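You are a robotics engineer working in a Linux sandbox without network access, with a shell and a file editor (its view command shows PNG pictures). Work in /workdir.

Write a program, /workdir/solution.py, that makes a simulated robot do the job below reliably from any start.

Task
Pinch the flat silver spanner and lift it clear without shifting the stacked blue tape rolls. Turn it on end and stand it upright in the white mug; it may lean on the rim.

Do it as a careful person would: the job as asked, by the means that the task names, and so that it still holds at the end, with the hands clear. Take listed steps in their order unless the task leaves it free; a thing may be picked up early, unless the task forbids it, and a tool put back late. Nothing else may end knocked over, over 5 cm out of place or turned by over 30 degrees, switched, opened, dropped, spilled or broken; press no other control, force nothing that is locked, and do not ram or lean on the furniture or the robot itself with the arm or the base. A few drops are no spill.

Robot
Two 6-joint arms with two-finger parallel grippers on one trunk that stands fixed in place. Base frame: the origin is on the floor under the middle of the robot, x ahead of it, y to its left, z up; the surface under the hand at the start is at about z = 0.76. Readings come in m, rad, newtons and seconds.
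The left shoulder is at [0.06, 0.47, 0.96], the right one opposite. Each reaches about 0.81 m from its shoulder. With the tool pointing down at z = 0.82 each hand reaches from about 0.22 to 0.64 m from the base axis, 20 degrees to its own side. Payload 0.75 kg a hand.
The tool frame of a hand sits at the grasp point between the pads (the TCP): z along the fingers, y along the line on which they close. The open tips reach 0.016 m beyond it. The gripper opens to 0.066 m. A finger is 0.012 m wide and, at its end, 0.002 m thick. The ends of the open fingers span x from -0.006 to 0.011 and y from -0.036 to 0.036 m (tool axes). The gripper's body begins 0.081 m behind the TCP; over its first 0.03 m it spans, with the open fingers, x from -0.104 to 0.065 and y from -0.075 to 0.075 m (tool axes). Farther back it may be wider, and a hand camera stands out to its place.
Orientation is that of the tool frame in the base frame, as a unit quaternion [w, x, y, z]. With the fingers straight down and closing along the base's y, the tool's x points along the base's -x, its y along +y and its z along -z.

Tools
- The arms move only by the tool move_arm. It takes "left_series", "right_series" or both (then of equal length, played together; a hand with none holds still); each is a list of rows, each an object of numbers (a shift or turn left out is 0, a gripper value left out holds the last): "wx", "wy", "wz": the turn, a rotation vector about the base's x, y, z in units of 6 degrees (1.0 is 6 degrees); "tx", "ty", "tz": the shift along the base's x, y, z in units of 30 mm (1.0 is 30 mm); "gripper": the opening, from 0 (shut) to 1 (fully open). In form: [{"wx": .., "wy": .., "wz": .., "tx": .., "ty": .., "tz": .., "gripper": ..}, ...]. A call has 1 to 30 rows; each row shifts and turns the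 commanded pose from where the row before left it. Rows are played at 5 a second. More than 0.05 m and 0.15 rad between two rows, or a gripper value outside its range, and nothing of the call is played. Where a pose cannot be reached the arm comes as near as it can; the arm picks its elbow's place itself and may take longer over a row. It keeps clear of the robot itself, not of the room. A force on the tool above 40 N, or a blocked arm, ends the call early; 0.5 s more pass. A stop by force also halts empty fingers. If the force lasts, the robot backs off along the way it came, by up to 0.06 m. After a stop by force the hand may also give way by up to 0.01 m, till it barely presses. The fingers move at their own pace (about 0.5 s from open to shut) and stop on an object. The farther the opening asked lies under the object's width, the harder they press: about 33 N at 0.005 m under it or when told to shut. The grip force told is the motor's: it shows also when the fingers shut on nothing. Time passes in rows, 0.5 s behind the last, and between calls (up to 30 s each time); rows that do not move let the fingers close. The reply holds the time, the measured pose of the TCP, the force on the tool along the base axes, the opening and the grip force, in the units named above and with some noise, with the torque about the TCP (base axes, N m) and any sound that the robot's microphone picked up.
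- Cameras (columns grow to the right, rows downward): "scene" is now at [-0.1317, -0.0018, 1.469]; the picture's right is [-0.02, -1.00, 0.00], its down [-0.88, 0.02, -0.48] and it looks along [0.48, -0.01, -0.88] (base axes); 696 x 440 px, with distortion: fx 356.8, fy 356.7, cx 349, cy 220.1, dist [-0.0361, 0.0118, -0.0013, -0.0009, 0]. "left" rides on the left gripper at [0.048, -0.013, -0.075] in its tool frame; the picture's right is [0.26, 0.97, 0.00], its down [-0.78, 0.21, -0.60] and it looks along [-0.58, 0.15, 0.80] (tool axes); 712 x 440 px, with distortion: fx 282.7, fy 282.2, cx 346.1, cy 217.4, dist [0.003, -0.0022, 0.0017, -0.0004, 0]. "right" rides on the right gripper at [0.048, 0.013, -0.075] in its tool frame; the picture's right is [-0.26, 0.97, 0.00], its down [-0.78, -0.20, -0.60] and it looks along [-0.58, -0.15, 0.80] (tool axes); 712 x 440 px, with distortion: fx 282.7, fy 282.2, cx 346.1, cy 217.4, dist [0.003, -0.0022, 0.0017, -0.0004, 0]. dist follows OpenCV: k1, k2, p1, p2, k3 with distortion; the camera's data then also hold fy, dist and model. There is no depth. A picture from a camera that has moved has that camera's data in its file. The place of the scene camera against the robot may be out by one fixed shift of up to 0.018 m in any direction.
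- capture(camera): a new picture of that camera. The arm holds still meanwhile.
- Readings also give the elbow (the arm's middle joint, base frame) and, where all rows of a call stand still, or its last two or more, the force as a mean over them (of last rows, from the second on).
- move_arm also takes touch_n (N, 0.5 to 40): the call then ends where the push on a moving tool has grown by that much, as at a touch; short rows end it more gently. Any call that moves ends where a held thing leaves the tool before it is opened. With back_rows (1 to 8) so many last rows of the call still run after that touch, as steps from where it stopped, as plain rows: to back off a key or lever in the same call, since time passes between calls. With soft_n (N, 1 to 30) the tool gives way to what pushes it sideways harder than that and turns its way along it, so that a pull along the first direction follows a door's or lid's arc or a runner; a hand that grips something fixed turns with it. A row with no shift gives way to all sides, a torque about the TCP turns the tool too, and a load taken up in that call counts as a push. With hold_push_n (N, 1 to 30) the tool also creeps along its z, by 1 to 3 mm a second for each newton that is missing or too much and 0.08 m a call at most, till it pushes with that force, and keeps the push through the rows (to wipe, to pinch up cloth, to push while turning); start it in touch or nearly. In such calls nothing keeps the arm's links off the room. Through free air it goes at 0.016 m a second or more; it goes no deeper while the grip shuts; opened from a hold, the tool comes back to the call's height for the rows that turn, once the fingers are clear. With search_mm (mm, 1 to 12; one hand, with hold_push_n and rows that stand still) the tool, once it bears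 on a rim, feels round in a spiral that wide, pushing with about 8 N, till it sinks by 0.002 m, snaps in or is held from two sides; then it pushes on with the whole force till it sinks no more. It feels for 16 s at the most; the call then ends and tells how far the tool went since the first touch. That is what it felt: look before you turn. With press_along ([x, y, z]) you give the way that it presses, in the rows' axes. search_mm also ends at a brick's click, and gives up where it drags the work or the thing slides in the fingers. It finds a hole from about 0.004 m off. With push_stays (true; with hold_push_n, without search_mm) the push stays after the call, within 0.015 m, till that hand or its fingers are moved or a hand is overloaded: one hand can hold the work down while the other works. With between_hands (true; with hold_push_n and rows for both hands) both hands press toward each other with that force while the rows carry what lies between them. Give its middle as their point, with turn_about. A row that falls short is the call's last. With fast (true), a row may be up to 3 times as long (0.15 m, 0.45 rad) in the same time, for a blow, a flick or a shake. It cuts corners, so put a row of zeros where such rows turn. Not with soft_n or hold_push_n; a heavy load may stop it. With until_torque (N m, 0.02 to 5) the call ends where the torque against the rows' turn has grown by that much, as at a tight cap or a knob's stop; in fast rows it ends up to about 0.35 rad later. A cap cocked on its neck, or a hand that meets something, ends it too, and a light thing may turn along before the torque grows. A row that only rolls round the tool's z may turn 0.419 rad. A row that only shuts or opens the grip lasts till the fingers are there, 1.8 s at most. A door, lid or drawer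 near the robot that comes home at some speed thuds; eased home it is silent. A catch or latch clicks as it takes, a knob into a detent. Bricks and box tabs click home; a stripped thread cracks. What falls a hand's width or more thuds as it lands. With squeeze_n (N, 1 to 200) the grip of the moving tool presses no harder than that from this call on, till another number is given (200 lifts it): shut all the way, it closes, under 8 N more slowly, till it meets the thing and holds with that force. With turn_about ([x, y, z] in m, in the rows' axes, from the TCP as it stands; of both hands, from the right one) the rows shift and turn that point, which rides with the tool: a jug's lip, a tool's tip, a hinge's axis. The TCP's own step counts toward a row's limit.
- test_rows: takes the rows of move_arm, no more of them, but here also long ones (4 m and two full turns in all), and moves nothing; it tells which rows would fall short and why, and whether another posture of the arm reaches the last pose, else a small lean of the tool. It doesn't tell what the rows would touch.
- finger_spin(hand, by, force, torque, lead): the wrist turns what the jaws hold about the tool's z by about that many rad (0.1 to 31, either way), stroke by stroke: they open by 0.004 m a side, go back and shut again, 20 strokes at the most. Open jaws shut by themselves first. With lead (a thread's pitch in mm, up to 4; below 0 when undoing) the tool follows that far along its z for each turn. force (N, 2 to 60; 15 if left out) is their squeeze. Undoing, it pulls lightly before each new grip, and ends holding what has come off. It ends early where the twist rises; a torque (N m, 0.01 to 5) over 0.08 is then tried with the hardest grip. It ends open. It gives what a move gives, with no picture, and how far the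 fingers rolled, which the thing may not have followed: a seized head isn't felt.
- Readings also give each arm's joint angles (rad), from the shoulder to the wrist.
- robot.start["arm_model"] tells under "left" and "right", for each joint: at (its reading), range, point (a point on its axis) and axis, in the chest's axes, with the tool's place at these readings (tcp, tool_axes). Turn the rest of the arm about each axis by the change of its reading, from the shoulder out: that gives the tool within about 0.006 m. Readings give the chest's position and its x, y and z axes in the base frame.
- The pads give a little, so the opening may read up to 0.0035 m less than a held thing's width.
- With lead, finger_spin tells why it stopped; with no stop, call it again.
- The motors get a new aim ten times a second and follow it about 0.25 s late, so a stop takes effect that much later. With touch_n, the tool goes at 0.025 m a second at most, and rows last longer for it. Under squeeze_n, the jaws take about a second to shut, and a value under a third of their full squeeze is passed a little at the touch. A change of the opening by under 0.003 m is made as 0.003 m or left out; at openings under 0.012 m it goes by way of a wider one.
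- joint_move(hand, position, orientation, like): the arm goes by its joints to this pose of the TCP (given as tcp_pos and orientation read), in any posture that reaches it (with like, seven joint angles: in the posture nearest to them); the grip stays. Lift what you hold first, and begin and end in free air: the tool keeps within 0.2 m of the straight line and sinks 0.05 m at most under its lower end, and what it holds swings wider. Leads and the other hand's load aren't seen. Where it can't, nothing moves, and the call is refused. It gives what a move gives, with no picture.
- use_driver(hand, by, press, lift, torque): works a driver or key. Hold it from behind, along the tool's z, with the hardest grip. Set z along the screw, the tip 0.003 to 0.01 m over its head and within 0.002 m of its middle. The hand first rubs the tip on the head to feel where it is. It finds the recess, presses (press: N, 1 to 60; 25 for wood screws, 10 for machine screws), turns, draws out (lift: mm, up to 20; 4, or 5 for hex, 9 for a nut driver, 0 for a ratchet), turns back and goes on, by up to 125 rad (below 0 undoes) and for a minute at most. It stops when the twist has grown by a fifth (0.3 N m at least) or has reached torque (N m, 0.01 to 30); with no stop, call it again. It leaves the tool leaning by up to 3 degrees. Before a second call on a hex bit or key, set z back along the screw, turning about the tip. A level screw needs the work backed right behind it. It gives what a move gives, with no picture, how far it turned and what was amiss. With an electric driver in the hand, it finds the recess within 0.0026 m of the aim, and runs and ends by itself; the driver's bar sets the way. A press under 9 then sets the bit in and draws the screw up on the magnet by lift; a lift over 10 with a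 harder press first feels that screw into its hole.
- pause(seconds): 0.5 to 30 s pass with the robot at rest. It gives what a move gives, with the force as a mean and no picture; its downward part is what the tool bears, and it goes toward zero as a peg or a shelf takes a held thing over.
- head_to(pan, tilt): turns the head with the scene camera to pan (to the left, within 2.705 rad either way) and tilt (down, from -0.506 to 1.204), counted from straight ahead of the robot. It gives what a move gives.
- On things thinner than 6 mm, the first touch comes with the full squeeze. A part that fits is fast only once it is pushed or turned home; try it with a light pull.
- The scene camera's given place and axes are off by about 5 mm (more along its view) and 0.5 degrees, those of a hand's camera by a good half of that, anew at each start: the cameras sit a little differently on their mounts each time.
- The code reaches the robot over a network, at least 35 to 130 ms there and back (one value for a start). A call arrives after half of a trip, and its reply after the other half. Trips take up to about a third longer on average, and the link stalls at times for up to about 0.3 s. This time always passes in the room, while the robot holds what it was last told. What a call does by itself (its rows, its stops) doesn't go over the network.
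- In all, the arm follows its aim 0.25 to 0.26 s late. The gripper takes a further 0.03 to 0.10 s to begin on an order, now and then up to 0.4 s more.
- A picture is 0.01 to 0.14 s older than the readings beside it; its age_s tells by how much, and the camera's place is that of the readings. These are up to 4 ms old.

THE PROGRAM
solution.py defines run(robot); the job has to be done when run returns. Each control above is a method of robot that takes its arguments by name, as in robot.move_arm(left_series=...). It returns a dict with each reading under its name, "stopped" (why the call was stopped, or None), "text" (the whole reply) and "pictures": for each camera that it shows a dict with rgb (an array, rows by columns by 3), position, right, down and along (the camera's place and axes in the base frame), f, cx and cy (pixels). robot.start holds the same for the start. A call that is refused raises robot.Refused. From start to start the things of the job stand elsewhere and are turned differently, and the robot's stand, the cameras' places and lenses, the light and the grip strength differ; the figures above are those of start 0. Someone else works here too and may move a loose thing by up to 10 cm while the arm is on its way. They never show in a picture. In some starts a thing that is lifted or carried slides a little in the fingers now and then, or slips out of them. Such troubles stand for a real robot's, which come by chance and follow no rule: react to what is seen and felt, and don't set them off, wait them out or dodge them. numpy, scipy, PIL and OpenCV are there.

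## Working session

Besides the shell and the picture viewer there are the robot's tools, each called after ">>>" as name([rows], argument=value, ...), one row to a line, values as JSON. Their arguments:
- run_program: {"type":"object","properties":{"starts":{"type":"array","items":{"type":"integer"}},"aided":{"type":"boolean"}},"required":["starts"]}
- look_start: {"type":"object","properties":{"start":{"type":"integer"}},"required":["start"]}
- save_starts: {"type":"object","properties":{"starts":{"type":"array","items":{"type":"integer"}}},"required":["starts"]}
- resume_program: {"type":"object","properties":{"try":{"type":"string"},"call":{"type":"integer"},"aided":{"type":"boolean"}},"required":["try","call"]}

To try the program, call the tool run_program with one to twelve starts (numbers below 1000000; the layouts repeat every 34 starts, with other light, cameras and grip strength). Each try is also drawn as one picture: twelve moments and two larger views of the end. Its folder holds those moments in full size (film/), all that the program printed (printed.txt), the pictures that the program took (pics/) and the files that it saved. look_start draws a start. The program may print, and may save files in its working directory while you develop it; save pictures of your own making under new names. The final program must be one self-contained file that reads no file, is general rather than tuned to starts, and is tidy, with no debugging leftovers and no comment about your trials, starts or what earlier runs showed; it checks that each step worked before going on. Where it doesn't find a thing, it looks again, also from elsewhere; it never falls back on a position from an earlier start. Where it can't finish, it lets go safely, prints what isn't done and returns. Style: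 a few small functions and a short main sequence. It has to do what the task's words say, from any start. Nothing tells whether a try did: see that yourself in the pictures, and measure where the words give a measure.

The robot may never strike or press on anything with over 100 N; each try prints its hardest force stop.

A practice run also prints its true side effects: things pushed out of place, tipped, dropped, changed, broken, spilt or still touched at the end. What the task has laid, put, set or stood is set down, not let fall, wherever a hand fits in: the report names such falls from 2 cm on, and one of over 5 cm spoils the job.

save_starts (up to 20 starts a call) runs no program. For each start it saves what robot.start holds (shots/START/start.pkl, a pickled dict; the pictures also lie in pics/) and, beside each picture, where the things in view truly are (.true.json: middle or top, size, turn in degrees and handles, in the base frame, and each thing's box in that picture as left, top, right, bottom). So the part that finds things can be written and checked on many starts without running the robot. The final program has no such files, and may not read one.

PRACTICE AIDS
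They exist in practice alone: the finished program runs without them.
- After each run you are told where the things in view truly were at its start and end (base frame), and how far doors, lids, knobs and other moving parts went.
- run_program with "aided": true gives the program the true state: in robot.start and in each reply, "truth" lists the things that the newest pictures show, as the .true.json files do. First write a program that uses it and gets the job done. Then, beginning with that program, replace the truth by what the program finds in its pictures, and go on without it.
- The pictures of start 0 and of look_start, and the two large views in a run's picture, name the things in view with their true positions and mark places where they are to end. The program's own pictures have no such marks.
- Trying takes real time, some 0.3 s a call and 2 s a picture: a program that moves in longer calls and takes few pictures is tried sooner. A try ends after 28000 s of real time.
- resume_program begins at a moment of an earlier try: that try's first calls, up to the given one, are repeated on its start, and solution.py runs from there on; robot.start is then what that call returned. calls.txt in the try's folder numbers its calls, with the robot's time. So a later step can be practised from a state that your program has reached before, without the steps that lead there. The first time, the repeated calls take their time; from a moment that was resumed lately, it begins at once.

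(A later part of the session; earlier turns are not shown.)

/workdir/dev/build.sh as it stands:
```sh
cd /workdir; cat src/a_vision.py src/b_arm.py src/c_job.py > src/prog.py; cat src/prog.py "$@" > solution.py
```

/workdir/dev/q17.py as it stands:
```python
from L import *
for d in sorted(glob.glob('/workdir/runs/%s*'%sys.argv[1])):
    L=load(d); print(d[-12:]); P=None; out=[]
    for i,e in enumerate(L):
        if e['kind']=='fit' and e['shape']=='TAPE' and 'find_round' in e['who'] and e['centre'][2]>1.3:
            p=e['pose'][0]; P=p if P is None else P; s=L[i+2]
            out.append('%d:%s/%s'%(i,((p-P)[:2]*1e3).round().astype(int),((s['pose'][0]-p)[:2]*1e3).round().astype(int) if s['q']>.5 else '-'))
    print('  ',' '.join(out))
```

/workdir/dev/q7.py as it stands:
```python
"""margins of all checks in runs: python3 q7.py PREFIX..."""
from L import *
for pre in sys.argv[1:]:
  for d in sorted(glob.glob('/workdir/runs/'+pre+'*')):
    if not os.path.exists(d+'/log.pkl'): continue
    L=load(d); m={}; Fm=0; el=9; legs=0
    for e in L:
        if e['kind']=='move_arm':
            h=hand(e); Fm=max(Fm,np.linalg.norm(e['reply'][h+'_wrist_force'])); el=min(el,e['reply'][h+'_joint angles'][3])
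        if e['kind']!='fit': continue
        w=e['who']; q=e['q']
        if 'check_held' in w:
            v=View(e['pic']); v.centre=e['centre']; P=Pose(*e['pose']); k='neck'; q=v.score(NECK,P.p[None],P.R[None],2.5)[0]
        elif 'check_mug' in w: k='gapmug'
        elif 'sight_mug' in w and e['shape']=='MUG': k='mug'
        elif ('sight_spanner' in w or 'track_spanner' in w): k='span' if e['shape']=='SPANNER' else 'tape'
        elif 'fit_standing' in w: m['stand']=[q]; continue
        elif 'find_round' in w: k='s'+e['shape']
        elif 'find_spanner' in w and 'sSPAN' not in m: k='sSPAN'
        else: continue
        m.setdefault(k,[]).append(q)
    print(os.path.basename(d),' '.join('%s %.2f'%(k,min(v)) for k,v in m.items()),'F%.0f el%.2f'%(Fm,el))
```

>>> run_program(starts=[308,309,312,319,331,337,307,317,332,333,334,338])

```text
start 308: the program ran to its end; ended at 91 s after 66 calls; force stops 0; side effects: none; picture: runs/040_start308/film.png
truly, at the start (base frame, m): 14 mm spanner middle [0.38, 0.22, 0.812], turned -90.0 degrees; mug top [0.4, 0.0, 0.767], turned -90.0 degrees; mug middle [0.4, -0.018, 0.807], turned -90.0 degrees; masking tape middle [0.38, 0.22, 0.797], turned -90.0 degrees; masking tape middle [0.38, 0.22, 0.772], turned -90.0 degrees; test box switch middle [0.509, 0.2, 0.812], turned to -12.0 degrees (shut -12.0, open 12.0); front test outlet middle [0.517, 0.133, 0.801], slid to -0.0 (shut 0.0, open 0.0); black test button middle [0.54, 0.222, 0.812], slid to -0.0 (shut 0.0, open 0.002); red reset button middle [0.54, 0.183, 0.812], slid to -0.0 (shut 0.0, open 0.002); power strip cord middle [0.568, -0.08, 0.772]; twist tie middle [0.578, -0.087, 0.776]; rear test outlet middle [0.571, 0.133, 0.801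], slid to -0.0 (shut 0.0, open 0.0); cross screwdriver middle [0.5, 0.42, 0.775], turned -96.0 degrees; steel washer middle [0.58, 0.32, 0.761], turned -33.0 degrees; power strip switch middle [0.584, -0.232, 0.8], turned to -12.0 degrees (shut -12.0, open 12.0); power strip plug middle [0.614, -0.19, 0.776], turned 104.0 degrees
truly, at the end (base frame, m): 14 mm spanner middle [0.423, -0.008, 0.844], turned -21.0 degrees; masking tape middle [0.38, 0.22, 0.797], turned -90.0 degrees; masking tape middle [0.38, 0.22, 0.772], turned -90.0 degrees; cross screwdriver middle [0.5, 0.42, 0.775], turned -96.0 degrees; test box switch middle [0.509, 0.2, 0.812], turned to -12.0 degrees (shut -12.0, open 12.0); hour button middle [0.554, -0.495, 0.786], slid to -0.0 (shut 0.0, open 0.002); clock plug middle [0.578, -0.509, 0.814], turned 3.0 degrees; number 5 strip outlet middle [0.571, -0.339, 0.789], slid to -0.0 (shut 0.0, open 0.0); minute button middle [0.554, -0.529, 0.786], slid to -0.0 (shut 0.0, open 0.002); number 6 strip outlet middle [0.581, -0.41, 0.789], slid to -0.0 (shut 0.0, open 0.0); number 4 strip outlet middle [0.56, -0.268, 0.789], slid to -0.0 (shut 0.0, open 0.0); alarm set button middle [0.554, -0.557, 0.786], slid to -0.0 (shut 0.0, open 0.002); alarm switch middle [0.553, -0.589, 0.786], turned to -12.0 degrees (shut -12.0, open 12.0); power strip middle [0.599, -0.332, 0.779], turned -82.0 degrees; steel washer middle [0.58, 0.32, 0.761], turned -33.0 degrees
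truly, parts that move: test box switch turns from -12 (shut) to 12 (open) degrees: -12 at the start, -12 to -12 on the way, -12 at the end; front test outlet slides from 0 (shut) to 0 (open) mm: -0 at the start, -0 to -0 on the way, -0 at the end; black test button slides from 0 (shut) to 2 (open) mm: -0 at the start, -0 to -0 on the way, -0 at the end; red reset button slides from 0 (shut) to 2 (open) mm: -0 at the start, -0 to -0 on the way, -0 at the end; rear test outlet slides from 0 (shut) to 0 (open) mm: -0 at the start, -0 to -0 on the way, -0 at the end; power strip switch turns from -12 (shut) to 12 (open) degrees: -12 at the start, -12 to -12 on the way, -12 at the end; number 1 strip outlet slides from 0 (shut) to 0 (open) mm: -0 at the start, -0 to -0 on the way, -0 at the end; number 6 strip outlet slides from 0 (shut) to 0 (open) mm: -0 at the start, -0 to -0 on the way, -0 at the end
Done: the spanner stands in the mug.

start 309: the program ran to its end; ended at 87 s after 62 calls; force stops 0; side effects: none; picture: runs/040_start309/film.png
truly, at the start (base frame, m): 14 mm spanner middle [0.38, 0.17, 0.812], turned -90.0 degrees; mug top [0.4, -0.05, 0.767], turned -90.0 degrees; mug middle [0.4, -0.068, 0.807], turned -90.0 degrees; masking tape middle [0.38, 0.17, 0.797], turned -90.0 degrees; masking tape middle [0.38, 0.17, 0.772], turned -90.0 degrees; power strip cord middle [0.568, -0.13, 0.772]; front test outlet middle [0.517, 0.083, 0.801], slid to -0.0 (shut 0.0, open 0.0); twist tie middle [0.578, -0.137, 0.776]; test box switch middle [0.509, 0.15, 0.812], turned to -12.0 degrees (shut -12.0, open 12.0); black test button middle [0.54, 0.172, 0.812], slid to -0.0 (shut 0.0, open 0.002); red reset button middle [0.54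, 0.133, 0.812], slid to -0.0 (shut 0.0, open 0.002); rear test outlet middle [0.571, 0.083, 0.801], slid to -0.0 (shut 0.0, open 0.0); power strip switch middle [0.585, -0.282, 0.8], turned to -12.0 degrees (shut -12.0, open 12.0); number 4 strip outlet middle [0.56, -0.318, 0.789], slid to -0.0 (shut 0.0, open 0.0); power strip plug middle [0.615, -0.24, 0.776], turned 104.0 degrees; number 1 strip outlet middle [0.618, -0.31, 0.789], slid to -0.0 (shut 0.0, open 0.0)
truly, at the end (base frame, m): 14 mm spanner middle [0.424, -0.05, 0.844], turned -9.0 degrees; mug top [0.4, -0.049, 0.767], turned -90.0 degrees; masking tape middle [0.38, 0.17, 0.797], turned -90.0 degrees; cross screwdriver middle [0.5, 0.37, 0.775], turned -96.0 degrees; masking tape middle [0.38, 0.17, 0.772], turned -90.0 degrees; number 5 strip outlet middle [0.571, -0.389, 0.789], slid to -0.0 (shut 0.0, open 0.0); number 4 strip outlet middle [0.56, -0.318, 0.789], slid to -0.0 (shut 0.0, open 0.0); number 6 strip outlet middle [0.581, -0.459, 0.789], slid to -0.0 (shut 0.0, open 0.0); hour button middle [0.554, -0.545, 0.786], slid to -0.0 (shut 0.0, open 0.002); test box switch middle [0.509, 0.15, 0.812], turned to -12.0 degrees (shut -12.0, open 12.0); clock plug middle [0.578, -0.559, 0.814], turned 3.0 degrees; power strip switch middle [0.585, -0.282, 0.8], turned to -12.0 degrees (shut -12.0, open 12.0); minute button middle [0.554, -0.579, 0.786], slid to -0.0 (shut 0.0, open 0.002); power strip middle [0.599, -0.381, 0.779], turned -82.0 degrees; alarm set button middle [0.554, -0.607, 0.786], slid to -0.0 (shut 0.0, open 0.002)
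truly, parts that move: front test outlet slides from 0 (shut) to 0 (open) mm: -0 at the start, -0 to -0 on the way, -0 at the end; test box switch turns from -12 (shut) to 12 (open) degrees: -12 at the start, -12 to -12 on the way, -12 at the end; black test button slides from 0 (shut) to 2 (open) mm: -0 at the start, -0 to -0 on the way, -0 at the end; red reset button slides from 0 (shut) to 2 (open) mm: -0 at the start, -0 to -0 on the way, -0 at the end; rear test outlet slides from 0 (shut) to 0 (open) mm: -0 at the start, -0 to -0 on the way, -0 at the end; power strip switch turns from -12 (shut) to 12 (open) degrees: -12 at the start, -12 to -12 on the way, -12 at the end; number 4 strip outlet slides from 0 (shut) to 0 (open) mm: -0 at the start, -0 to -0 on the way, -0 at the end; number 1 strip outlet slides from 0 (shut) to 0 (open) mm: -0 at the start, -0 to -0 on the way, -0 at the end
Done: the spanner stands in the mug.

start 312: the program ran to its end; ended at 95 s after 72 calls; force stops 0; side effects: none; picture: runs/040_start312/film.png
truly, at the start (base frame, m): 14 mm spanner middle [0.43, 0.17, 0.812], turned -90.0 degrees; mug top [0.45, -0.05, 0.767], turned -90.0 degrees; mug middle [0.45, -0.068, 0.807], turned -90.0 degrees; masking tape middle [0.43, 0.17, 0.797], turned -90.0 degrees; masking tape middle [0.43, 0.17, 0.772], turned -90.0 degrees; test box switch middle [0.559, 0.15, 0.812], turned to -12.0 degrees (shut -12.0, open 12.0); front test outlet middle [0.567, 0.083, 0.801], slid to -0.0 (shut 0.0, open 0.0); black test button middle [0.59, 0.172, 0.812], slid to -0.0 (shut 0.0, open 0.002); power strip cord middle [0.618, -0.13, 0.772]; red reset button middle [0.59, 0.133, 0.812], slid to -0.0 (shut 0.0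, open 0.002); twist tie middle [0.628, -0.137, 0.776]; cross screwdriver middle [0.55, 0.37, 0.775], turned -96.0 degrees; rear test outlet middle [0.621, 0.083, 0.801], slid to -0.0 (shut 0.0, open 0.0); steel washer middle [0.63, 0.27, 0.761], turned -33.0 degrees; power strip switch middle [0.634, -0.282, 0.8], turned to -12.0 degrees (shut -12.0, open 12.0); number 4 strip outlet middle [0.61, -0.318, 0.789], slid to -0.0 (shut 0.0, open 0.0)
truly, at the end (base frame, m): 14 mm spanner middle [0.474, -0.049, 0.844], turned -1.0 degrees; mug top [0.45, -0.05, 0.767], turned -90.0 degrees; masking tape middle [0.43, 0.17, 0.797], turned -90.0 degrees; masking tape middle [0.43, 0.17, 0.772], turned -90.0 degrees; cross screwdriver middle [0.55, 0.37, 0.775], turned -96.0 degrees
truly, parts that move: test box switch turns from -12 (shut) to 12 (open) degrees: -12 at the start, -12 to -12 on the way, -12 at the end; front test outlet slides from 0 (shut) to 0 (open) mm: -0 at the start, -0 to -0 on the way, -0 at the end; black test button slides from 0 (shut) to 2 (open) mm: -0 at the start, -0 to -0 on the way, -0 at the end; red reset button slides from 0 (shut) to 2 (open) mm: -0 at the start, -0 to -0 on the way, -0 at the end; rear test outlet slides from 0 (shut) to 0 (open) mm: -0 at the start, -0 to -0 on the way, -0 at the end; power strip switch turns from -12 (shut) to 12 (open) degrees: -12 at the start, -12 to -12 on the way, -12 at the end; number 4 strip outlet slides from 0 (shut) to 0 (open) mm: -0 at the start, -0 to -0 on the way, -0 at the end; number 5 strip outlet slides from 0 (shut) to 0 (open) mm: -0 at the start, -0 to -0 on the way, -0 at the end
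Done: the spanner stands in the mug.

start 319: the program ran to its end; ended at 87 s after 63 calls; force stops 0; side effects: none; picture: runs/040_start319/film.png
truly, at the start (base frame, m): 14 mm spanner middle [0.48, 0.12, 0.812], turned -90.0 degrees; mug top [0.5, -0.1, 0.767], turned -90.0 degrees; masking tape middle [0.48, 0.12, 0.797], turned -90.0 degrees; masking tape middle [0.48, 0.12, 0.772], turned -90.0 degrees; mug middle [0.5, -0.118, 0.807], turned -90.0 degrees; test box switch middle [0.609, 0.1, 0.812], turned to -12.0 degrees (shut -12.0, open 12.0); black test button middle [0.64, 0.122, 0.812], slid to -0.0 (shut 0.0, open 0.002); red reset button middle [0.64, 0.083, 0.812], slid to -0.0 (shut 0.0, open 0.002); cross screwdriver middle [0.6, 0.32, 0.775], turned -96.0 degrees; front test outlet middle [0.617, 0.033, 0.801], slid to -0.0 (shut 0.0, open 0.0); steel washer middle [0.68, 0.22, 0.761], turned -33.0 degrees; rear test outlet middle [0.671, 0.033, 0.801], slid to -0.0 (shut 0.0, open 0.0); steel nut middle [0.7, 0.29, 0.764], turned -59.0 degrees; steel nut middle [0.725, 0.25, 0.764], turned -33.0 degrees; power strip cord middle [0.668, -0.18, 0.772]; twist tie middle [0.678, -0.187, 0.776]
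truly, at the end (base frame, m): 14 mm spanner middle [0.518, -0.118, 0.844], turned -42.0 degrees; masking tape middle [0.48, 0.12, 0.797], turned -90.0 degrees
truly, parts that move: test box switch turns from -12 (shut) to 12 (open) degrees: -12 at the start, -12 to -12 on the way, -12 at the end; black test button slides from 0 (shut) to 2 (open) mm: -0 at the start, -0 to -0 on the way, -0 at the end; red reset button slides from 0 (shut) to 2 (open) mm: -0 at the start, -0 to -0 on the way, -0 at the end; front test outlet slides from 0 (shut) to 0 (open) mm: -0 at the start, -0 to -0 on the way, -0 at the end; rear test outlet slides from 0 (shut) to 0 (open) mm: -0 at the start, -0 to -0 on the way, -0 at the end; power strip switch turns from -12 (shut) to 12 (open) degrees: -12 at the start, -12 to -12 on the way, -12 at the end; number 4 strip outlet slides from 0 (shut) to 0 (open) mm: -0 at the start, -0 to -0 on the way, -0 at the end; number 1 strip outlet slides from 0 (shut) to 0 (open) mm: -0 at the start, -0 to -0 on the way, -0 at the end
Done: the spanner stands in the mug.

start 331: the program ran to its end; ended at 93 s after 64 calls; force stops 0; side effects: none; picture: runs/040_start331/film.png
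truly, at the start (base frame, m): 14 mm spanner middle [0.43, 0.12, 0.812], turned -90.0 degrees; mug top [0.45, -0.1, 0.767], turned -90.0 degrees; mug middle [0.45, -0.118, 0.807], turned -90.0 degrees; masking tape middle [0.43, 0.12, 0.797], turned -90.0 degrees; masking tape middle [0.43, 0.12, 0.772], turned -90.0 degrees; test box switch middle [0.559, 0.1, 0.812], turned to -12.0 degrees (shut -12.0, open 12.0); power strip cord middle [0.618, -0.18, 0.772]; twist tie middle [0.628, -0.187, 0.776]; black test button middle [0.59, 0.122, 0.812], slid to -0.0 (shut 0.0, open 0.002); front test outlet middle [0.567, 0.033, 0.801], slid to -0.0 (shut 0.0, open 0.0); red reset button middle [0.59, 0.083, 0.812], slid to -0.0 (shut 0.0, open 0.002); power strip switch middle [0.635, -0.332, 0.8], turned to -12.0 degrees (shut -12.0, open 12.0); rear test outlet middle [0.621, 0.033, 0.801], slid to -0.0 (shut 0.0, open 0.0); number 4 strip outlet middle [0.61, -0.368, 0.789], slid to -0.0 (shut 0.0, open 0.0); power strip plug middle [0.665, -0.29, 0.776], turned 104.0 degrees; cross screwdriver middle [0.55, 0.32, 0.775], turned -96.0 degrees
truly, at the end (base frame, m): 14 mm spanner middle [0.474, -0.104, 0.845], turned -20.0 degrees; mug top [0.45, -0.099, 0.767], turned -87.0 degrees; cross screwdriver middle [0.55, 0.32, 0.775], turned -96.0 degrees; masking tape middle [0.43, 0.12, 0.797], turned -90.0 degrees; masking tape middle [0.43, 0.12, 0.772], turned -90.0 degrees; mug middle [0.451, -0.117, 0.807], turned -87.0 degrees
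truly, parts that move: test box switch turns from -12 (shut) to 12 (open) degrees: -12 at the start, -12 to -12 on the way, -12 at the end; black test button slides from 0 (shut) to 2 (open) mm: -0 at the start, -0 to -0 on the way, -0 at the end; front test outlet slides from 0 (shut) to 0 (open) mm: -0 at the start, -0 to -0 on the way, -0 at the end; red reset button slides from 0 (shut) to 2 (open) mm: -0 at the start, -0 to -0 on the way, -0 at the end; power strip switch turns from -12 (shut) to 12 (open) degrees: -12 at the start, -12 to -12 on the way, -12 at the end; rear test outlet slides from 0 (shut) to 0 (open) mm: -0 at the start, -0 to -0 on the way, -0 at the end; number 4 strip outlet slides from 0 (shut) to 0 (open) mm: -0 at the start, -0 to -0 on the way, -0 at the end; number 1 strip outlet slides from 0 (shut) to 0 (open) mm: -0 at the start, -0 to -0 on the way, -0 at the end
Done: the spanner stands in the mug.

start 337: the program ran to its end; ended at 95 s after 66 calls; force stops 0; side effects: none; picture: runs/040_start337/film.png
truly, at the start (base frame, m): 14 mm spanner middle [0.48, 0.12, 0.812], turned -90.0 degrees; mug middle [0.5, -0.118, 0.807], turned -90.0 degrees; masking tape middle [0.48, 0.12, 0.797], turned -90.0 degrees; masking tape middle [0.48, 0.12, 0.772], turned -90.0 degrees; front test outlet middle [0.617, 0.033, 0.801], slid to -0.0 (shut 0.0, open 0.0); test box switch middle [0.609, 0.1, 0.812], turned to -12.0 degrees (shut -12.0, open 12.0); red reset button middle [0.64, 0.083, 0.812], slid to -0.0 (shut 0.0, open 0.002); power strip cord middle [0.668, -0.18, 0.772]; rear test outlet middle [0.671, 0.033, 0.801], slid to -0.0 (shut 0.0, open 0.0); twist tie middle [0.678, -0.187, 0.776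]; black test button middle [0.64, 0.122, 0.812], slid to -0.0 (shut 0.0, open 0.002)
truly, at the end (base frame, m): 14 mm spanner middle [0.524, -0.097, 0.844], turned -2.0 degrees; masking tape middle [0.48, 0.12, 0.797], turned -90.0 degrees
truly, parts that move: front test outlet slides from 0 (shut) to 0 (open) mm: -0 at the start, -0 to -0 on the way, -0 at the end; test box switch turns from -12 (shut) to 12 (open) degrees: -12 at the start, -12 to -12 on the way, -12 at the end; red reset button slides from 0 (shut) to 2 (open) mm: -0 at the start, -0 to -0 on the way, -0 at the end; rear test outlet slides from 0 (shut) to 0 (open) mm: -0 at the start, -0 to -0 on the way, -0 at the end; black test button slides from 0 (shut) to 2 (open) mm: -0 at the start, -0 to -0 on the way, -0 at the end; number 4 strip outlet slides from 0 (shut) to 0 (open) mm: -0 at the start, -0 to -0 on the way, -0 at the end; power strip switch turns from -12 (shut) to 12 (open) degrees: -12 at the start, -12 to -12 on the way, -12 at the end; number 1 strip outlet slides from 0 (shut) to 0 (open) mm: -0 at the start, -0 to -0 on the way, -0 at the end
Done: the spanner stands in the mug.

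start 307: the program ran to its end; ended at 102 s after 73 calls; force stops 0; side effects: none; picture: runs/040_start307/film.png
truly, at the start (base frame, m): 14 mm spanner middle [0.38, 0.12, 0.812], turned -90.0 degrees; mug top [0.4, -0.1, 0.767], turned -90.0 degrees; masking tape middle [0.38, 0.12, 0.797], turned -90.0 degrees; mug middle [0.4, -0.118, 0.807], turned -90.0 degrees; masking tape middle [0.38, 0.12, 0.772], turned -90.0 degrees; test box switch middle [0.509, 0.1, 0.812], turned to -12.0 degrees (shut -12.0, open 12.0); black test button middle [0.54, 0.122, 0.812], slid to -0.0 (shut 0.0, open 0.002); red reset button middle [0.54, 0.083, 0.812], slid to -0.0 (shut 0.0, open 0.002); front test outlet middle [0.517, 0.033, 0.801], slid to -0.0 (shut 0.0, open 0.0); cross screwdriver middle [0.5, 0.32, 0.775], turned -96.0 degrees; rear test outlet middle [0.571, 0.033, 0.801], slid to -0.0 (shut 0.0, open 0.0); steel washer middle [0.58, 0.22, 0.761], turned -33.0 degrees; power strip cord middle [0.568, -0.18, 0.772]; twist tie middle [0.578, -0.187, 0.776]; steel nut middle [0.6, 0.29, 0.764], turned -59.0 degrees; steel nut middle [0.625, 0.25, 0.764], turned -33.0 degrees
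truly, at the end (base frame, m): 14 mm spanner middle [0.425, -0.101, 0.844], turned -10.0 degrees; mug top [0.4, -0.1, 0.767], turned -90.0 degrees; cross screwdriver middle [0.5, 0.32, 0.775], turned -96.0 degrees; masking tape middle [0.38, 0.12, 0.797], turned -90.0 degrees; number 4 strip outlet middle [0.56, -0.368, 0.789], slid to -0.0 (shut 0.0, open 0.0); number 5 strip outlet middle [0.571, -0.439, 0.789], slid to -0.0 (shut 0.0, open 0.0); masking tape middle [0.38, 0.12, 0.772], turned -90.0 degrees; power strip switch middle [0.585, -0.332, 0.8], turned to -12.0 degrees (shut -12.0, open 12.0); mug middle [0.4, -0.118, 0.807], turned -90.0 degrees; number 6 strip outlet middle [0.581, -0.509, 0.789], slid to -0.0 (shut 0.0, open 0.0); marker pen middle [0.58, 0.45, 0.769], turned -10.0 degrees; power strip middle [0.599, -0.431, 0.779], turned -82.0 degrees; hour button middle [0.554, -0.595, 0.786], slid to -0.0 (shut 0.0, open 0.002)
truly, parts that move: test box switch turns from -12 (shut) to 12 (open) degrees: -12 at the start, -12 to -12 on the way, -12 at the end; black test button slides from 0 (shut) to 2 (open) mm: -0 at the start, -0 to -0 on the way, -0 at the end; red reset button slides from 0 (shut) to 2 (open) mm: -0 at the start, -0 to -0 on the way, -0 at the end; front test outlet slides from 0 (shut) to 0 (open) mm: -0 at the start, -0 to -0 on the way, -0 at the end; rear test outlet slides from 0 (shut) to 0 (open) mm: -0 at the start, -0 to -0 on the way, -0 at the end; power strip switch turns from -12 (shut) to 12 (open) degrees: -12 at the start, -12 to -12 on the way, -12 at the end; number 4 strip outlet slides from 0 (shut) to 0 (open) mm: -0 at the start, -0 to -0 on the way, -0 at the end; number 5 strip outlet slides from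 0 (shut) to 0 (open) mm: -0 at the start, -0 to -0 on the way, -0 at the end
Done: the spanner stands in the mug.

start 317: the program ran to its end; ended at 87 s after 64 calls; force stops 0; side effects: none; picture: runs/040_start317/film.png
truly, at the start (base frame, m): 14 mm spanner middle [0.38, 0.12, 0.812], turned -90.0 degrees; mug top [0.4, -0.1, 0.767], turned -90.0 degrees; masking tape middle [0.38, 0.12, 0.797], turned -90.0 degrees; masking tape middle [0.38, 0.12, 0.772], turned -90.0 degrees; test box switch middle [0.509, 0.1, 0.812], turned to -12.0 degrees (shut -12.0, open 12.0); black test button middle [0.54, 0.122, 0.812], slid to -0.0 (shut 0.0, open 0.002); mug middle [0.4, -0.118, 0.807], turned -90.0 degrees; front test outlet middle [0.517, 0.033, 0.801], slid to -0.0 (shut 0.0, open 0.0); cross screwdriver middle [0.5, 0.32, 0.775], turned -96.0 degrees; rear test outlet middle [0.571, 0.033, 0.801], slid to -0.0 (shut 0.0, open 0.0); steel washer middle [0.58, 0.22, 0.761], turned -33.0 degrees; steel nut middle [0.6, 0.29, 0.764], turned -59.0 degrees; steel nut middle [0.625, 0.25, 0.764], turned -33.0 degrees; power strip cord middle [0.568, -0.18, 0.772]; twist tie middle [0.578, -0.187, 0.776]; steel washer middle [0.635, 0.32, 0.761], turned -81.0 degrees
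truly, at the end (base frame, m): 14 mm spanner middle [0.419, -0.114, 0.844], turned -37.0 degrees; mug top [0.4, -0.1, 0.767], turned -90.0 degrees; cross screwdriver middle [0.5, 0.32, 0.775], turned -96.0 degrees; masking tape middle [0.38, 0.12, 0.797], turned -90.0 degrees; number 4 strip outlet middle [0.56, -0.368, 0.789], slid to -0.0 (shut 0.0, open 0.0); number 5 strip outlet middle [0.571, -0.439, 0.789], slid to -0.0 (shut 0.0, open 0.0); mug middle [0.4, -0.118, 0.807], turned -90.0 degrees; power strip switch middle [0.584, -0.332, 0.8], turned to -12.0 degrees (shut -12.0, open 12.0); masking tape middle [0.38, 0.12, 0.772], turned -90.0 degrees; number 6 strip outlet middle [0.581, -0.51, 0.789], slid to -0.0 (shut 0.0, open 0.0); marker pen middle [0.58, 0.45, 0.769], turned -10.0 degrees; power strip middle [0.599, -0.432, 0.779], turned -82.0 degrees
truly, parts that move: test box switch turns from -12 (shut) to 12 (open) degrees: -12 at the start, -12 to -12 on the way, -12 at the end; black test button slides from 0 (shut) to 2 (open) mm: -0 at the start, -0 to -0 on the way, -0 at the end; front test outlet slides from 0 (shut) to 0 (open) mm: -0 at the start, -0 to -0 on the way, -0 at the end; rear test outlet slides from 0 (shut) to 0 (open) mm: -0 at the start, -0 to -0 on the way, -0 at the end; power strip switch turns from -12 (shut) to 12 (open) degrees: -12 at the start, -12 to -12 on the way, -12 at the end; number 4 strip outlet slides from 0 (shut) to 0 (open) mm: -0 at the start, -0 to -0 on the way, -0 at the end; number 1 strip outlet slides from 0 (shut) to 0 (open) mm: -0 at the start, -0 to -0 on the way, -0 at the end; number 5 strip outlet slides from 0 (shut) to 0 (open) mm: -0 at the start, -0 to -0 on the way, -0 at the end
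Done: the spanner stands in the mug.

start 332: the program ran to its end; ended at 89 s after 63 calls; force stops 0; side effects: none; picture: runs/040_start332/film.png
truly, at the start (base frame, m): 14 mm spanner middle [0.38, 0.12, 0.812], turned -90.0 degrees; mug top [0.4, -0.1, 0.767], turned -90.0 degrees; mug middle [0.4, -0.118, 0.807], turned -90.0 degrees; masking tape middle [0.38, 0.12, 0.797], turned -90.0 degrees; masking tape middle [0.38, 0.12, 0.772], turned -90.0 degrees; front test outlet middle [0.517, 0.033, 0.801], slid to -0.0 (shut 0.0, open 0.0); power strip cord middle [0.568, -0.18, 0.772]; twist tie middle [0.578, -0.187, 0.776]; test box switch middle [0.509, 0.1, 0.812], turned to -12.0 degrees (shut -12.0, open 12.0); rear test outlet middle [0.571, 0.033, 0.801], slid to -0.0 (shut 0.0, open 0.0); red reset button middle [0.54, 0.083, 0.812], slid to -0.0 (shut 0.0, open 0.002); power strip switch middle [0.584, -0.332, 0.8], turned to -12.0 degrees (shut -12.0, open 12.0); black test button middle [0.54, 0.122, 0.812], slid to -0.0 (shut 0.0, open 0.002); number 4 strip outlet middle [0.56, -0.368, 0.789], slid to -0.0 (shut 0.0, open 0.0); power strip plug middle [0.614, -0.29, 0.776], turned 104.0 degrees; number 1 strip outlet middle [0.618, -0.36, 0.789], slid to -0.0 (shut 0.0, open 0.0)
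truly, at the end (base frame, m): 14 mm spanner middle [0.423, -0.106, 0.845], turned -23.0 degrees; mug top [0.399, -0.1, 0.767], turned -91.0 degrees; cross screwdriver middle [0.5, 0.32, 0.775], turned -96.0 degrees; masking tape middle [0.38, 0.12, 0.797], turned -90.0 degrees; number 4 strip outlet middle [0.56, -0.368, 0.789], slid to -0.0 (shut 0.0, open 0.0); number 5 strip outlet middle [0.571, -0.439, 0.789], slid to -0.0 (shut 0.0, open 0.0); mug middle [0.399, -0.117, 0.807], turned -91.0 degrees; masking tape middle [0.38, 0.12, 0.772], turned -90.0 degrees; power strip switch middle [0.584, -0.332, 0.8], turned to -12.0 degrees (shut -12.0, open 12.0); number 6 strip outlet middle [0.581, -0.51, 0.789], slid to -0.0 (shut 0.0, open 0.0); marker pen middle [0.58, 0.45, 0.769], turned -10.0 degrees; power strip middle [0.599, -0.432, 0.779], turned -82.0 degrees; hour button middle [0.554, -0.595, 0.786], slid to -0.0 (shut 0.0, open 0.002)
truly, parts that move: front test outlet slides from 0 (shut) to 0 (open) mm: -0 at the start, -0 to -0 on the way, -0 at the end; test box switch turns from -12 (shut) to 12 (open) degrees: -12 at the start, -12 to -12 on the way, -12 at the end; rear test outlet slides from 0 (shut) to 0 (open) mm: -0 at the start, -0 to -0 on the way, -0 at the end; red reset button slides from 0 (shut) to 2 (open) mm: -0 at the start, -0 to -0 on the way, -0 at the end; power strip switch turns from -12 (shut) to 12 (open) degrees: -12 at the start, -12 to -12 on the way, -12 at the end; black test button slides from 0 (shut) to 2 (open) mm: -0 at the start, -0 to -0 on the way, -0 at the end; number 4 strip outlet slides from 0 (shut) to 0 (open) mm: -0 at the start, -0 to -0 on the way, -0 at the end; number 1 strip outlet slides from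 0 (shut) to 0 (open) mm: -0 at the start, -0 to -0 on the way, -0 at the end
Done: the spanner stands in the mug.

start 333: the program ran to its end; ended at 90 s after 67 calls; force stops 0; side effects: none; picture: runs/040_start333/film.png
truly, at the start (base frame, m): 14 mm spanner middle [0.38, 0.12, 0.812], turned -90.0 degrees; mug top [0.4, -0.1, 0.767], turned -90.0 degrees; masking tape middle [0.38, 0.12, 0.797], turned -90.0 degrees; masking tape middle [0.38, 0.12, 0.772], turned -90.0 degrees; test box switch middle [0.509, 0.1, 0.812], turned to -12.0 degrees (shut -12.0, open 12.0); mug middle [0.4, -0.118, 0.807], turned -90.0 degrees; black test button middle [0.54, 0.122, 0.812], slid to -0.0 (shut 0.0, open 0.002); red reset button middle [0.54, 0.083, 0.812], slid to -0.0 (shut 0.0, open 0.002); front test outlet middle [0.517, 0.033, 0.801], slid to -0.0 (shut 0.0, open 0.0); rear test outlet middle [0.571, 0.033, 0.801], slid to -0.0 (shut 0.0, open 0.0); cross screwdriver middle [0.5, 0.32, 0.775], turned -96.0 degrees; steel washer middle [0.58, 0.22, 0.761], turned -33.0 degrees; steel nut middle [0.6, 0.29, 0.764], turned -59.0 degrees; steel nut middle [0.625, 0.25, 0.764], turned -33.0 degrees; power strip cord middle [0.568, -0.18, 0.772]; twist tie middle [0.578, -0.187, 0.776]
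truly, at the end (base frame, m): 14 mm spanner middle [0.424, -0.101, 0.844], turned -9.0 degrees; mug top [0.4, -0.1, 0.767], turned -90.0 degrees; cross screwdriver middle [0.5, 0.32, 0.775], turned -96.0 degrees; masking tape middle [0.38, 0.12, 0.797], turned -90.0 degrees; number 4 strip outlet middle [0.56, -0.368, 0.789], slid to -0.0 (shut 0.0, open 0.0); number 5 strip outlet middle [0.571, -0.439, 0.789], slid to -0.0 (shut 0.0, open 0.0); masking tape middle [0.38, 0.12, 0.772], turned -90.0 degrees; mug middle [0.4, -0.118, 0.807], turned -90.0 degrees; power strip switch middle [0.585, -0.332, 0.8], turned to -12.0 degrees (shut -12.0, open 12.0); number 6 strip outlet middle [0.581, -0.509, 0.789], slid to -0.0 (shut 0.0, open 0.0); marker pen middle [0.58, 0.45, 0.769], turned -10.0 degrees; power strip middle [0.599, -0.431, 0.779], turned -82.0 degrees; hour button middle [0.554, -0.595, 0.786], slid to -0.0 (shut 0.0, open 0.002)
truly, parts that move: test box switch turns from -12 (shut) to 12 (open) degrees: -12 at the start, -12 to -12 on the way, -12 at the end; black test button slides from 0 (shut) to 2 (open) mm: -0 at the start, -0 to -0 on the way, -0 at the end; red reset button slides from 0 (shut) to 2 (open) mm: -0 at the start, -0 to -0 on the way, -0 at the end; front test outlet slides from 0 (shut) to 0 (open) mm: -0 at the start, -0 to -0 on the way, -0 at the end; rear test outlet slides from 0 (shut) to 0 (open) mm: -0 at the start, -0 to -0 on the way, -0 at the end; number 4 strip outlet slides from 0 (shut) to 0 (open) mm: -0 at the start, -0 to -0 on the way, -0 at the end; number 5 strip outlet slides from 0 (shut) to 0 (open) mm: -0 at the start, -0 to -0 on the way, -0 at the end; power strip switch turns from -12 (shut) to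 12 (open) degrees: -12 at the start, -12 to -12 on the way, -12 at the end
Done: the spanner stands in the mug.

start 334: the program ran to its end; ended at 88 s after 63 calls; force stops 0; side effects: none; picture: runs/040_start334/film.png
truly, at the start (base frame, m): 14 mm spanner middle [0.38, 0.12, 0.812], turned -90.0 degrees; mug top [0.4, -0.1, 0.767], turned -90.0 degrees; mug middle [0.4, -0.118, 0.807], turned -90.0 degrees; masking tape middle [0.38, 0.12, 0.797], turned -90.0 degrees; power strip cord middle [0.568, -0.18, 0.772]; front test outlet middle [0.517, 0.033, 0.801], slid to -0.0 (shut 0.0, open 0.0); twist tie middle [0.578, -0.187, 0.776]; masking tape middle [0.38, 0.12, 0.772], turned -90.0 degrees; rear test outlet middle [0.571, 0.033, 0.801], slid to -0.0 (shut 0.0, open 0.0); test box switch middle [0.509, 0.1, 0.812], turned to -12.0 degrees (shut -12.0, open 12.0); red reset button middle [0.54, 0.083, 0.812], slid to -0.0 (shut 0.0, open 0.002); power strip switch middle [0.584, -0.332, 0.8], turned to -12.0 degrees (shut -12.0, open 12.0); black test button middle [0.54, 0.122, 0.812], slid to -0.0 (shut 0.0, open 0.002); power strip plug middle [0.614, -0.29, 0.776], turned 104.0 degrees; number 4 strip outlet middle [0.56, -0.368, 0.789], slid to -0.0 (shut 0.0, open 0.0); number 1 strip outlet middle [0.618, -0.36, 0.789], slid to -0.0 (shut 0.0, open 0.0)
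truly, at the end (base frame, m): 14 mm spanner middle [0.425, -0.107, 0.844], turned -22.0 degrees; mug top [0.401, -0.1, 0.767], turned -88.0 degrees; cross screwdriver middle [0.5, 0.32, 0.775], turned -96.0 degrees; masking tape middle [0.38, 0.12, 0.797], turned -90.0 degrees; number 4 strip outlet middle [0.56, -0.368, 0.789], slid to -0.0 (shut 0.0, open 0.0); number 5 strip outlet middle [0.571, -0.439, 0.789], slid to -0.0 (shut 0.0, open 0.0); mug middle [0.402, -0.118, 0.807], turned -88.0 degrees; masking tape middle [0.38, 0.12, 0.772], turned -90.0 degrees; power strip switch middle [0.584, -0.332, 0.8], turned to -12.0 degrees (shut -12.0, open 12.0); number 6 strip outlet middle [0.581, -0.51, 0.789], slid to -0.0 (shut 0.0, open 0.0); marker pen middle [0.58, 0.45, 0.769], turned -10.0 degrees; power strip middle [0.599, -0.432, 0.779], turned -82.0 degrees
truly, parts that move: front test outlet slides from 0 (shut) to 0 (open) mm: -0 at the start, -0 to -0 on the way, -0 at the end; rear test outlet slides from 0 (shut) to 0 (open) mm: -0 at the start, -0 to -0 on the way, -0 at the end; test box switch turns from -12 (shut) to 12 (open) degrees: -12 at the start, -12 to -12 on the way, -12 at the end; red reset button slides from 0 (shut) to 2 (open) mm: -0 at the start, -0 to -0 on the way, -0 at the end; power strip switch turns from -12 (shut) to 12 (open) degrees: -12 at the start, -12 to -12 on the way, -12 at the end; black test button slides from 0 (shut) to 2 (open) mm: -0 at the start, -0 to -0 on the way, -0 at the end; number 4 strip outlet slides from 0 (shut) to 0 (open) mm: -0 at the start, -0 to -0 on the way, -0 at the end; number 1 strip outlet slides from 0 (shut) to 0 (open) mm: -0 at the start, -0 to -0 on the way, -0 at the end
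Done: the spanner stands in the mug.

start 338: the program ran to its end; ended at 96 s after 70 calls; force stops 0; side effects: none; picture: runs/040_start338/film.png
truly, at the start (base frame, m): 14 mm spanner middle [0.43, 0.12, 0.812], turned -90.0 degrees; masking tape middle [0.43, 0.12, 0.797], turned -90.0 degrees; masking tape middle [0.43, 0.12, 0.772], turned -90.0 degrees; mug middle [0.45, -0.118, 0.807], turned -90.0 degrees; test box switch middle [0.559, 0.1, 0.812], turned to -12.0 degrees (shut -12.0, open 12.0); black test button middle [0.59, 0.122, 0.812], slid to -0.0 (shut 0.0, open 0.002); front test outlet middle [0.567, 0.033, 0.801], slid to -0.0 (shut 0.0, open 0.0); red reset button middle [0.59, 0.083, 0.812], slid to -0.0 (shut 0.0, open 0.002); rear test outlet middle [0.621, 0.033, 0.801], slid to -0.0 (shut 0.0, open 0.0); cross screwdriver middle [0.55, 0.32, 0.775], turned -96.0 degrees; power strip cord middle [0.618, -0.18, 0.772]; steel washer middle [0.63, 0.22, 0.761], turned -33.0 degrees; twist tie middle [0.628, -0.187, 0.776]; steel nut middle [0.65, 0.29, 0.764], turned -59.0 degrees; steel nut middle [0.675, 0.25, 0.764], turned -33.0 degrees; power strip switch middle [0.634, -0.332, 0.8], turned to -12.0 degrees (shut -12.0, open 12.0)
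truly, at the end (base frame, m): 14 mm spanner middle [0.467, -0.118, 0.844], turned -43.0 degrees; mug top [0.45, -0.1, 0.767], turned -90.0 degrees; cross screwdriver middle [0.55, 0.32, 0.775], turned -96.0 degrees; masking tape middle [0.43, 0.12, 0.797], turned -90.0 degrees; mug middle [0.45, -0.118, 0.807], turned -90.0 degrees; masking tape middle [0.43, 0.12, 0.772], turned -90.0 degrees; number 4 strip outlet middle [0.61, -0.368, 0.789], slid to -0.0 (shut 0.0, open 0.0)
truly, parts that move: test box switch turns from -12 (shut) to 12 (open) degrees: -12 at the start, -12 to -12 on the way, -12 at the end; black test button slides from 0 (shut) to 2 (open) mm: -0 at the start, -0 to -0 on the way, -0 at the end; front test outlet slides from 0 (shut) to 0 (open) mm: -0 at the start, -0 to -0 on the way, -0 at the end; red reset button slides from 0 (shut) to 2 (open) mm: -0 at the start, -0 to -0 on the way, -0 at the end; rear test outlet slides from 0 (shut) to 0 (open) mm: -0 at the start, -0 to -0 on the way, -0 at the end; power strip switch turns from -12 (shut) to 12 (open) degrees: -12 at the start, -12 to -12 on the way, -12 at the end; number 4 strip outlet slides from 0 (shut) to 0 (open) mm: -0 at the start, -0 to -0 on the way, -0 at the end; number 5 strip outlet slides from 0 (shut) to 0 (open) mm: -0 at the start, -0 to -0 on the way, -0 at the end
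Done: the spanner stands in the mug.
```

```bash
cd /workdir/dev; export OMP_NUM_THREADS=1; python3 q7.py 040; python3 q17.py 040 | grep -v start | tr '\n' ';'; echo; cd /workdir; sh dev/build.sh; cmp solution.py dev/v7_solution.py && echo clean; python3 -m pyflakes solution.py 2>&1 | head; grep -n -i 'open(\|pickle\|truth\|_DEV\|imwrite' solution.py; grep -n 'print(' solution.py; tail -22 solution.py
```

```text
040_start307 sTAPE 0.90 sMUG 0.98 sSPAN 0.69 mug 1.07 tape 0.56 span 0.99 neck 0.77 gapmug 0.75 stand 0.88 F28 el0.84
040_start308 sTAPE 0.94 sMUG 0.94 sSPAN 0.83 mug 1.12 tape 0.52 span 0.89 neck 0.74 gapmug 0.72 stand 0.82 F20 el0.96
040_start309 sTAPE 0.95 sMUG 0.94 sSPAN 0.82 mug 1.06 tape 0.59 span 0.97 neck 0.78 gapmug 0.57 stand 0.85 F21 el1.12
040_start312 sTAPE 0.92 sMUG 0.96 sSPAN 0.77 mug 1.15 tape 0.57 span 0.99 neck 0.76 gapmug 0.85 stand 0.86 F26 el0.88
040_start317 sTAPE 0.96 sMUG 1.03 sSPAN 0.81 mug 1.10 tape 0.53 span 0.92 neck 0.75 gapmug 0.85 stand 0.84 F25 el0.87
040_start319 sTAPE 0.92 sMUG 1.00 sSPAN 0.78 mug 1.12 tape 0.59 span 0.99 neck 0.76 gapmug 0.97 stand 0.92 F31 el0.79
040_start331 sTAPE 0.87 sMUG 0.84 sSPAN 0.80 mug 1.06 tape 0.64 span 0.97 neck 0.71 gapmug 0.56 stand 0.72 F30 el0.83
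040_start332 sTAPE 0.92 sMUG 0.95 sSPAN 0.63 mug 1.00 tape 0.56 span 0.80 neck 0.68 gapmug 0.73 stand 0.70 F25 el0.83
040_start333 sTAPE 0.93 sMUG 1.04 sSPAN 0.80 mug 1.13 tape 0.55 span 0.99 neck 0.76 gapmug 0.86 stand 0.90 F30 el0.82
040_start334 sTAPE 0.88 sMUG 0.94 sSPAN 0.76 mug 1.11 tape 0.61 span 0.96 neck 0.79 gapmug 0.89 stand 0.53 F25 el0.86
040_start337 sTAPE 0.82 sMUG 0.96 sSPAN 0.78 mug 1.22 tape 0.60 span 0.94 neck 0.72 gapmug 0.77 stand 0.84 F32 el0.74
040_start338 sTAPE 0.87 sMUG 0.92 sSPAN 0.78 mug 1.01 tape 0.58 span 0.96 neck 0.79 gapmug 0.77 stand 0.89 F33 el0.82
   6:[0 0]/[0 0] 101:[0 0]/-;   8:[0 0]/[0 3] 90:[0 0]/-;   7:[0 0]/[0 2] 86:[0 0]/-;   7:[0 0]/[-1  3] 100:[0 1]/-;   6:[0 0]/[1 1] 88:[0 0]/-;   5:[0 0]/[0 0] 87:[0 0]/-;   8:[0 0]/[1 3] 88:[0 1]/-;   5:[0 0]/[2 0] 87:[0 0]/-;   6:[0 0]/[1 1] 93:[0 0]/-;   7:[0 0]/[1 3] 87:[0 1]/-;   6:[0 0]/[0 2] 92:[0 1]/-;   9:[0 0]/[0 1] 94:[0 1]/-;
clean
python3.13: No module named pyflakes
775:                print("Done: the spanner stands in the mug.")
780:            print(f"Setback: {setback}.")
781:    print("Not done: the spanner is not seen standing in the mug.")
    spanner, tape = hover(arm, spanner, tape, tilt)
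    spanner = straddle(arm, spanner, tape, tilt)
    held = pinch_and_lift(arm, spanner)
    held, floor = turn_over_mug(arm, held, mug, tape)
    stand_in_mug(arm, held, floor)


def run(robot):
    rig = Rig(robot)
    for tries_left in range(TRIES, -1, -1):
        try:
            for arm in rig.arms:
                clear_hand(arm)
            spanner, mug, tape = survey(rig)
            if spanner.R[2, 0] > np.cos(45 * DEG):
                print("Done: the spanner stands in the mug.")
                return
            if tries_left:
                move_spanner(rig, spanner, mug, tape)
        except Setback as setback:
            print(f"Setback: {setback}.")
    print("Not done: the spanner is not seen standing in the mug.")
```

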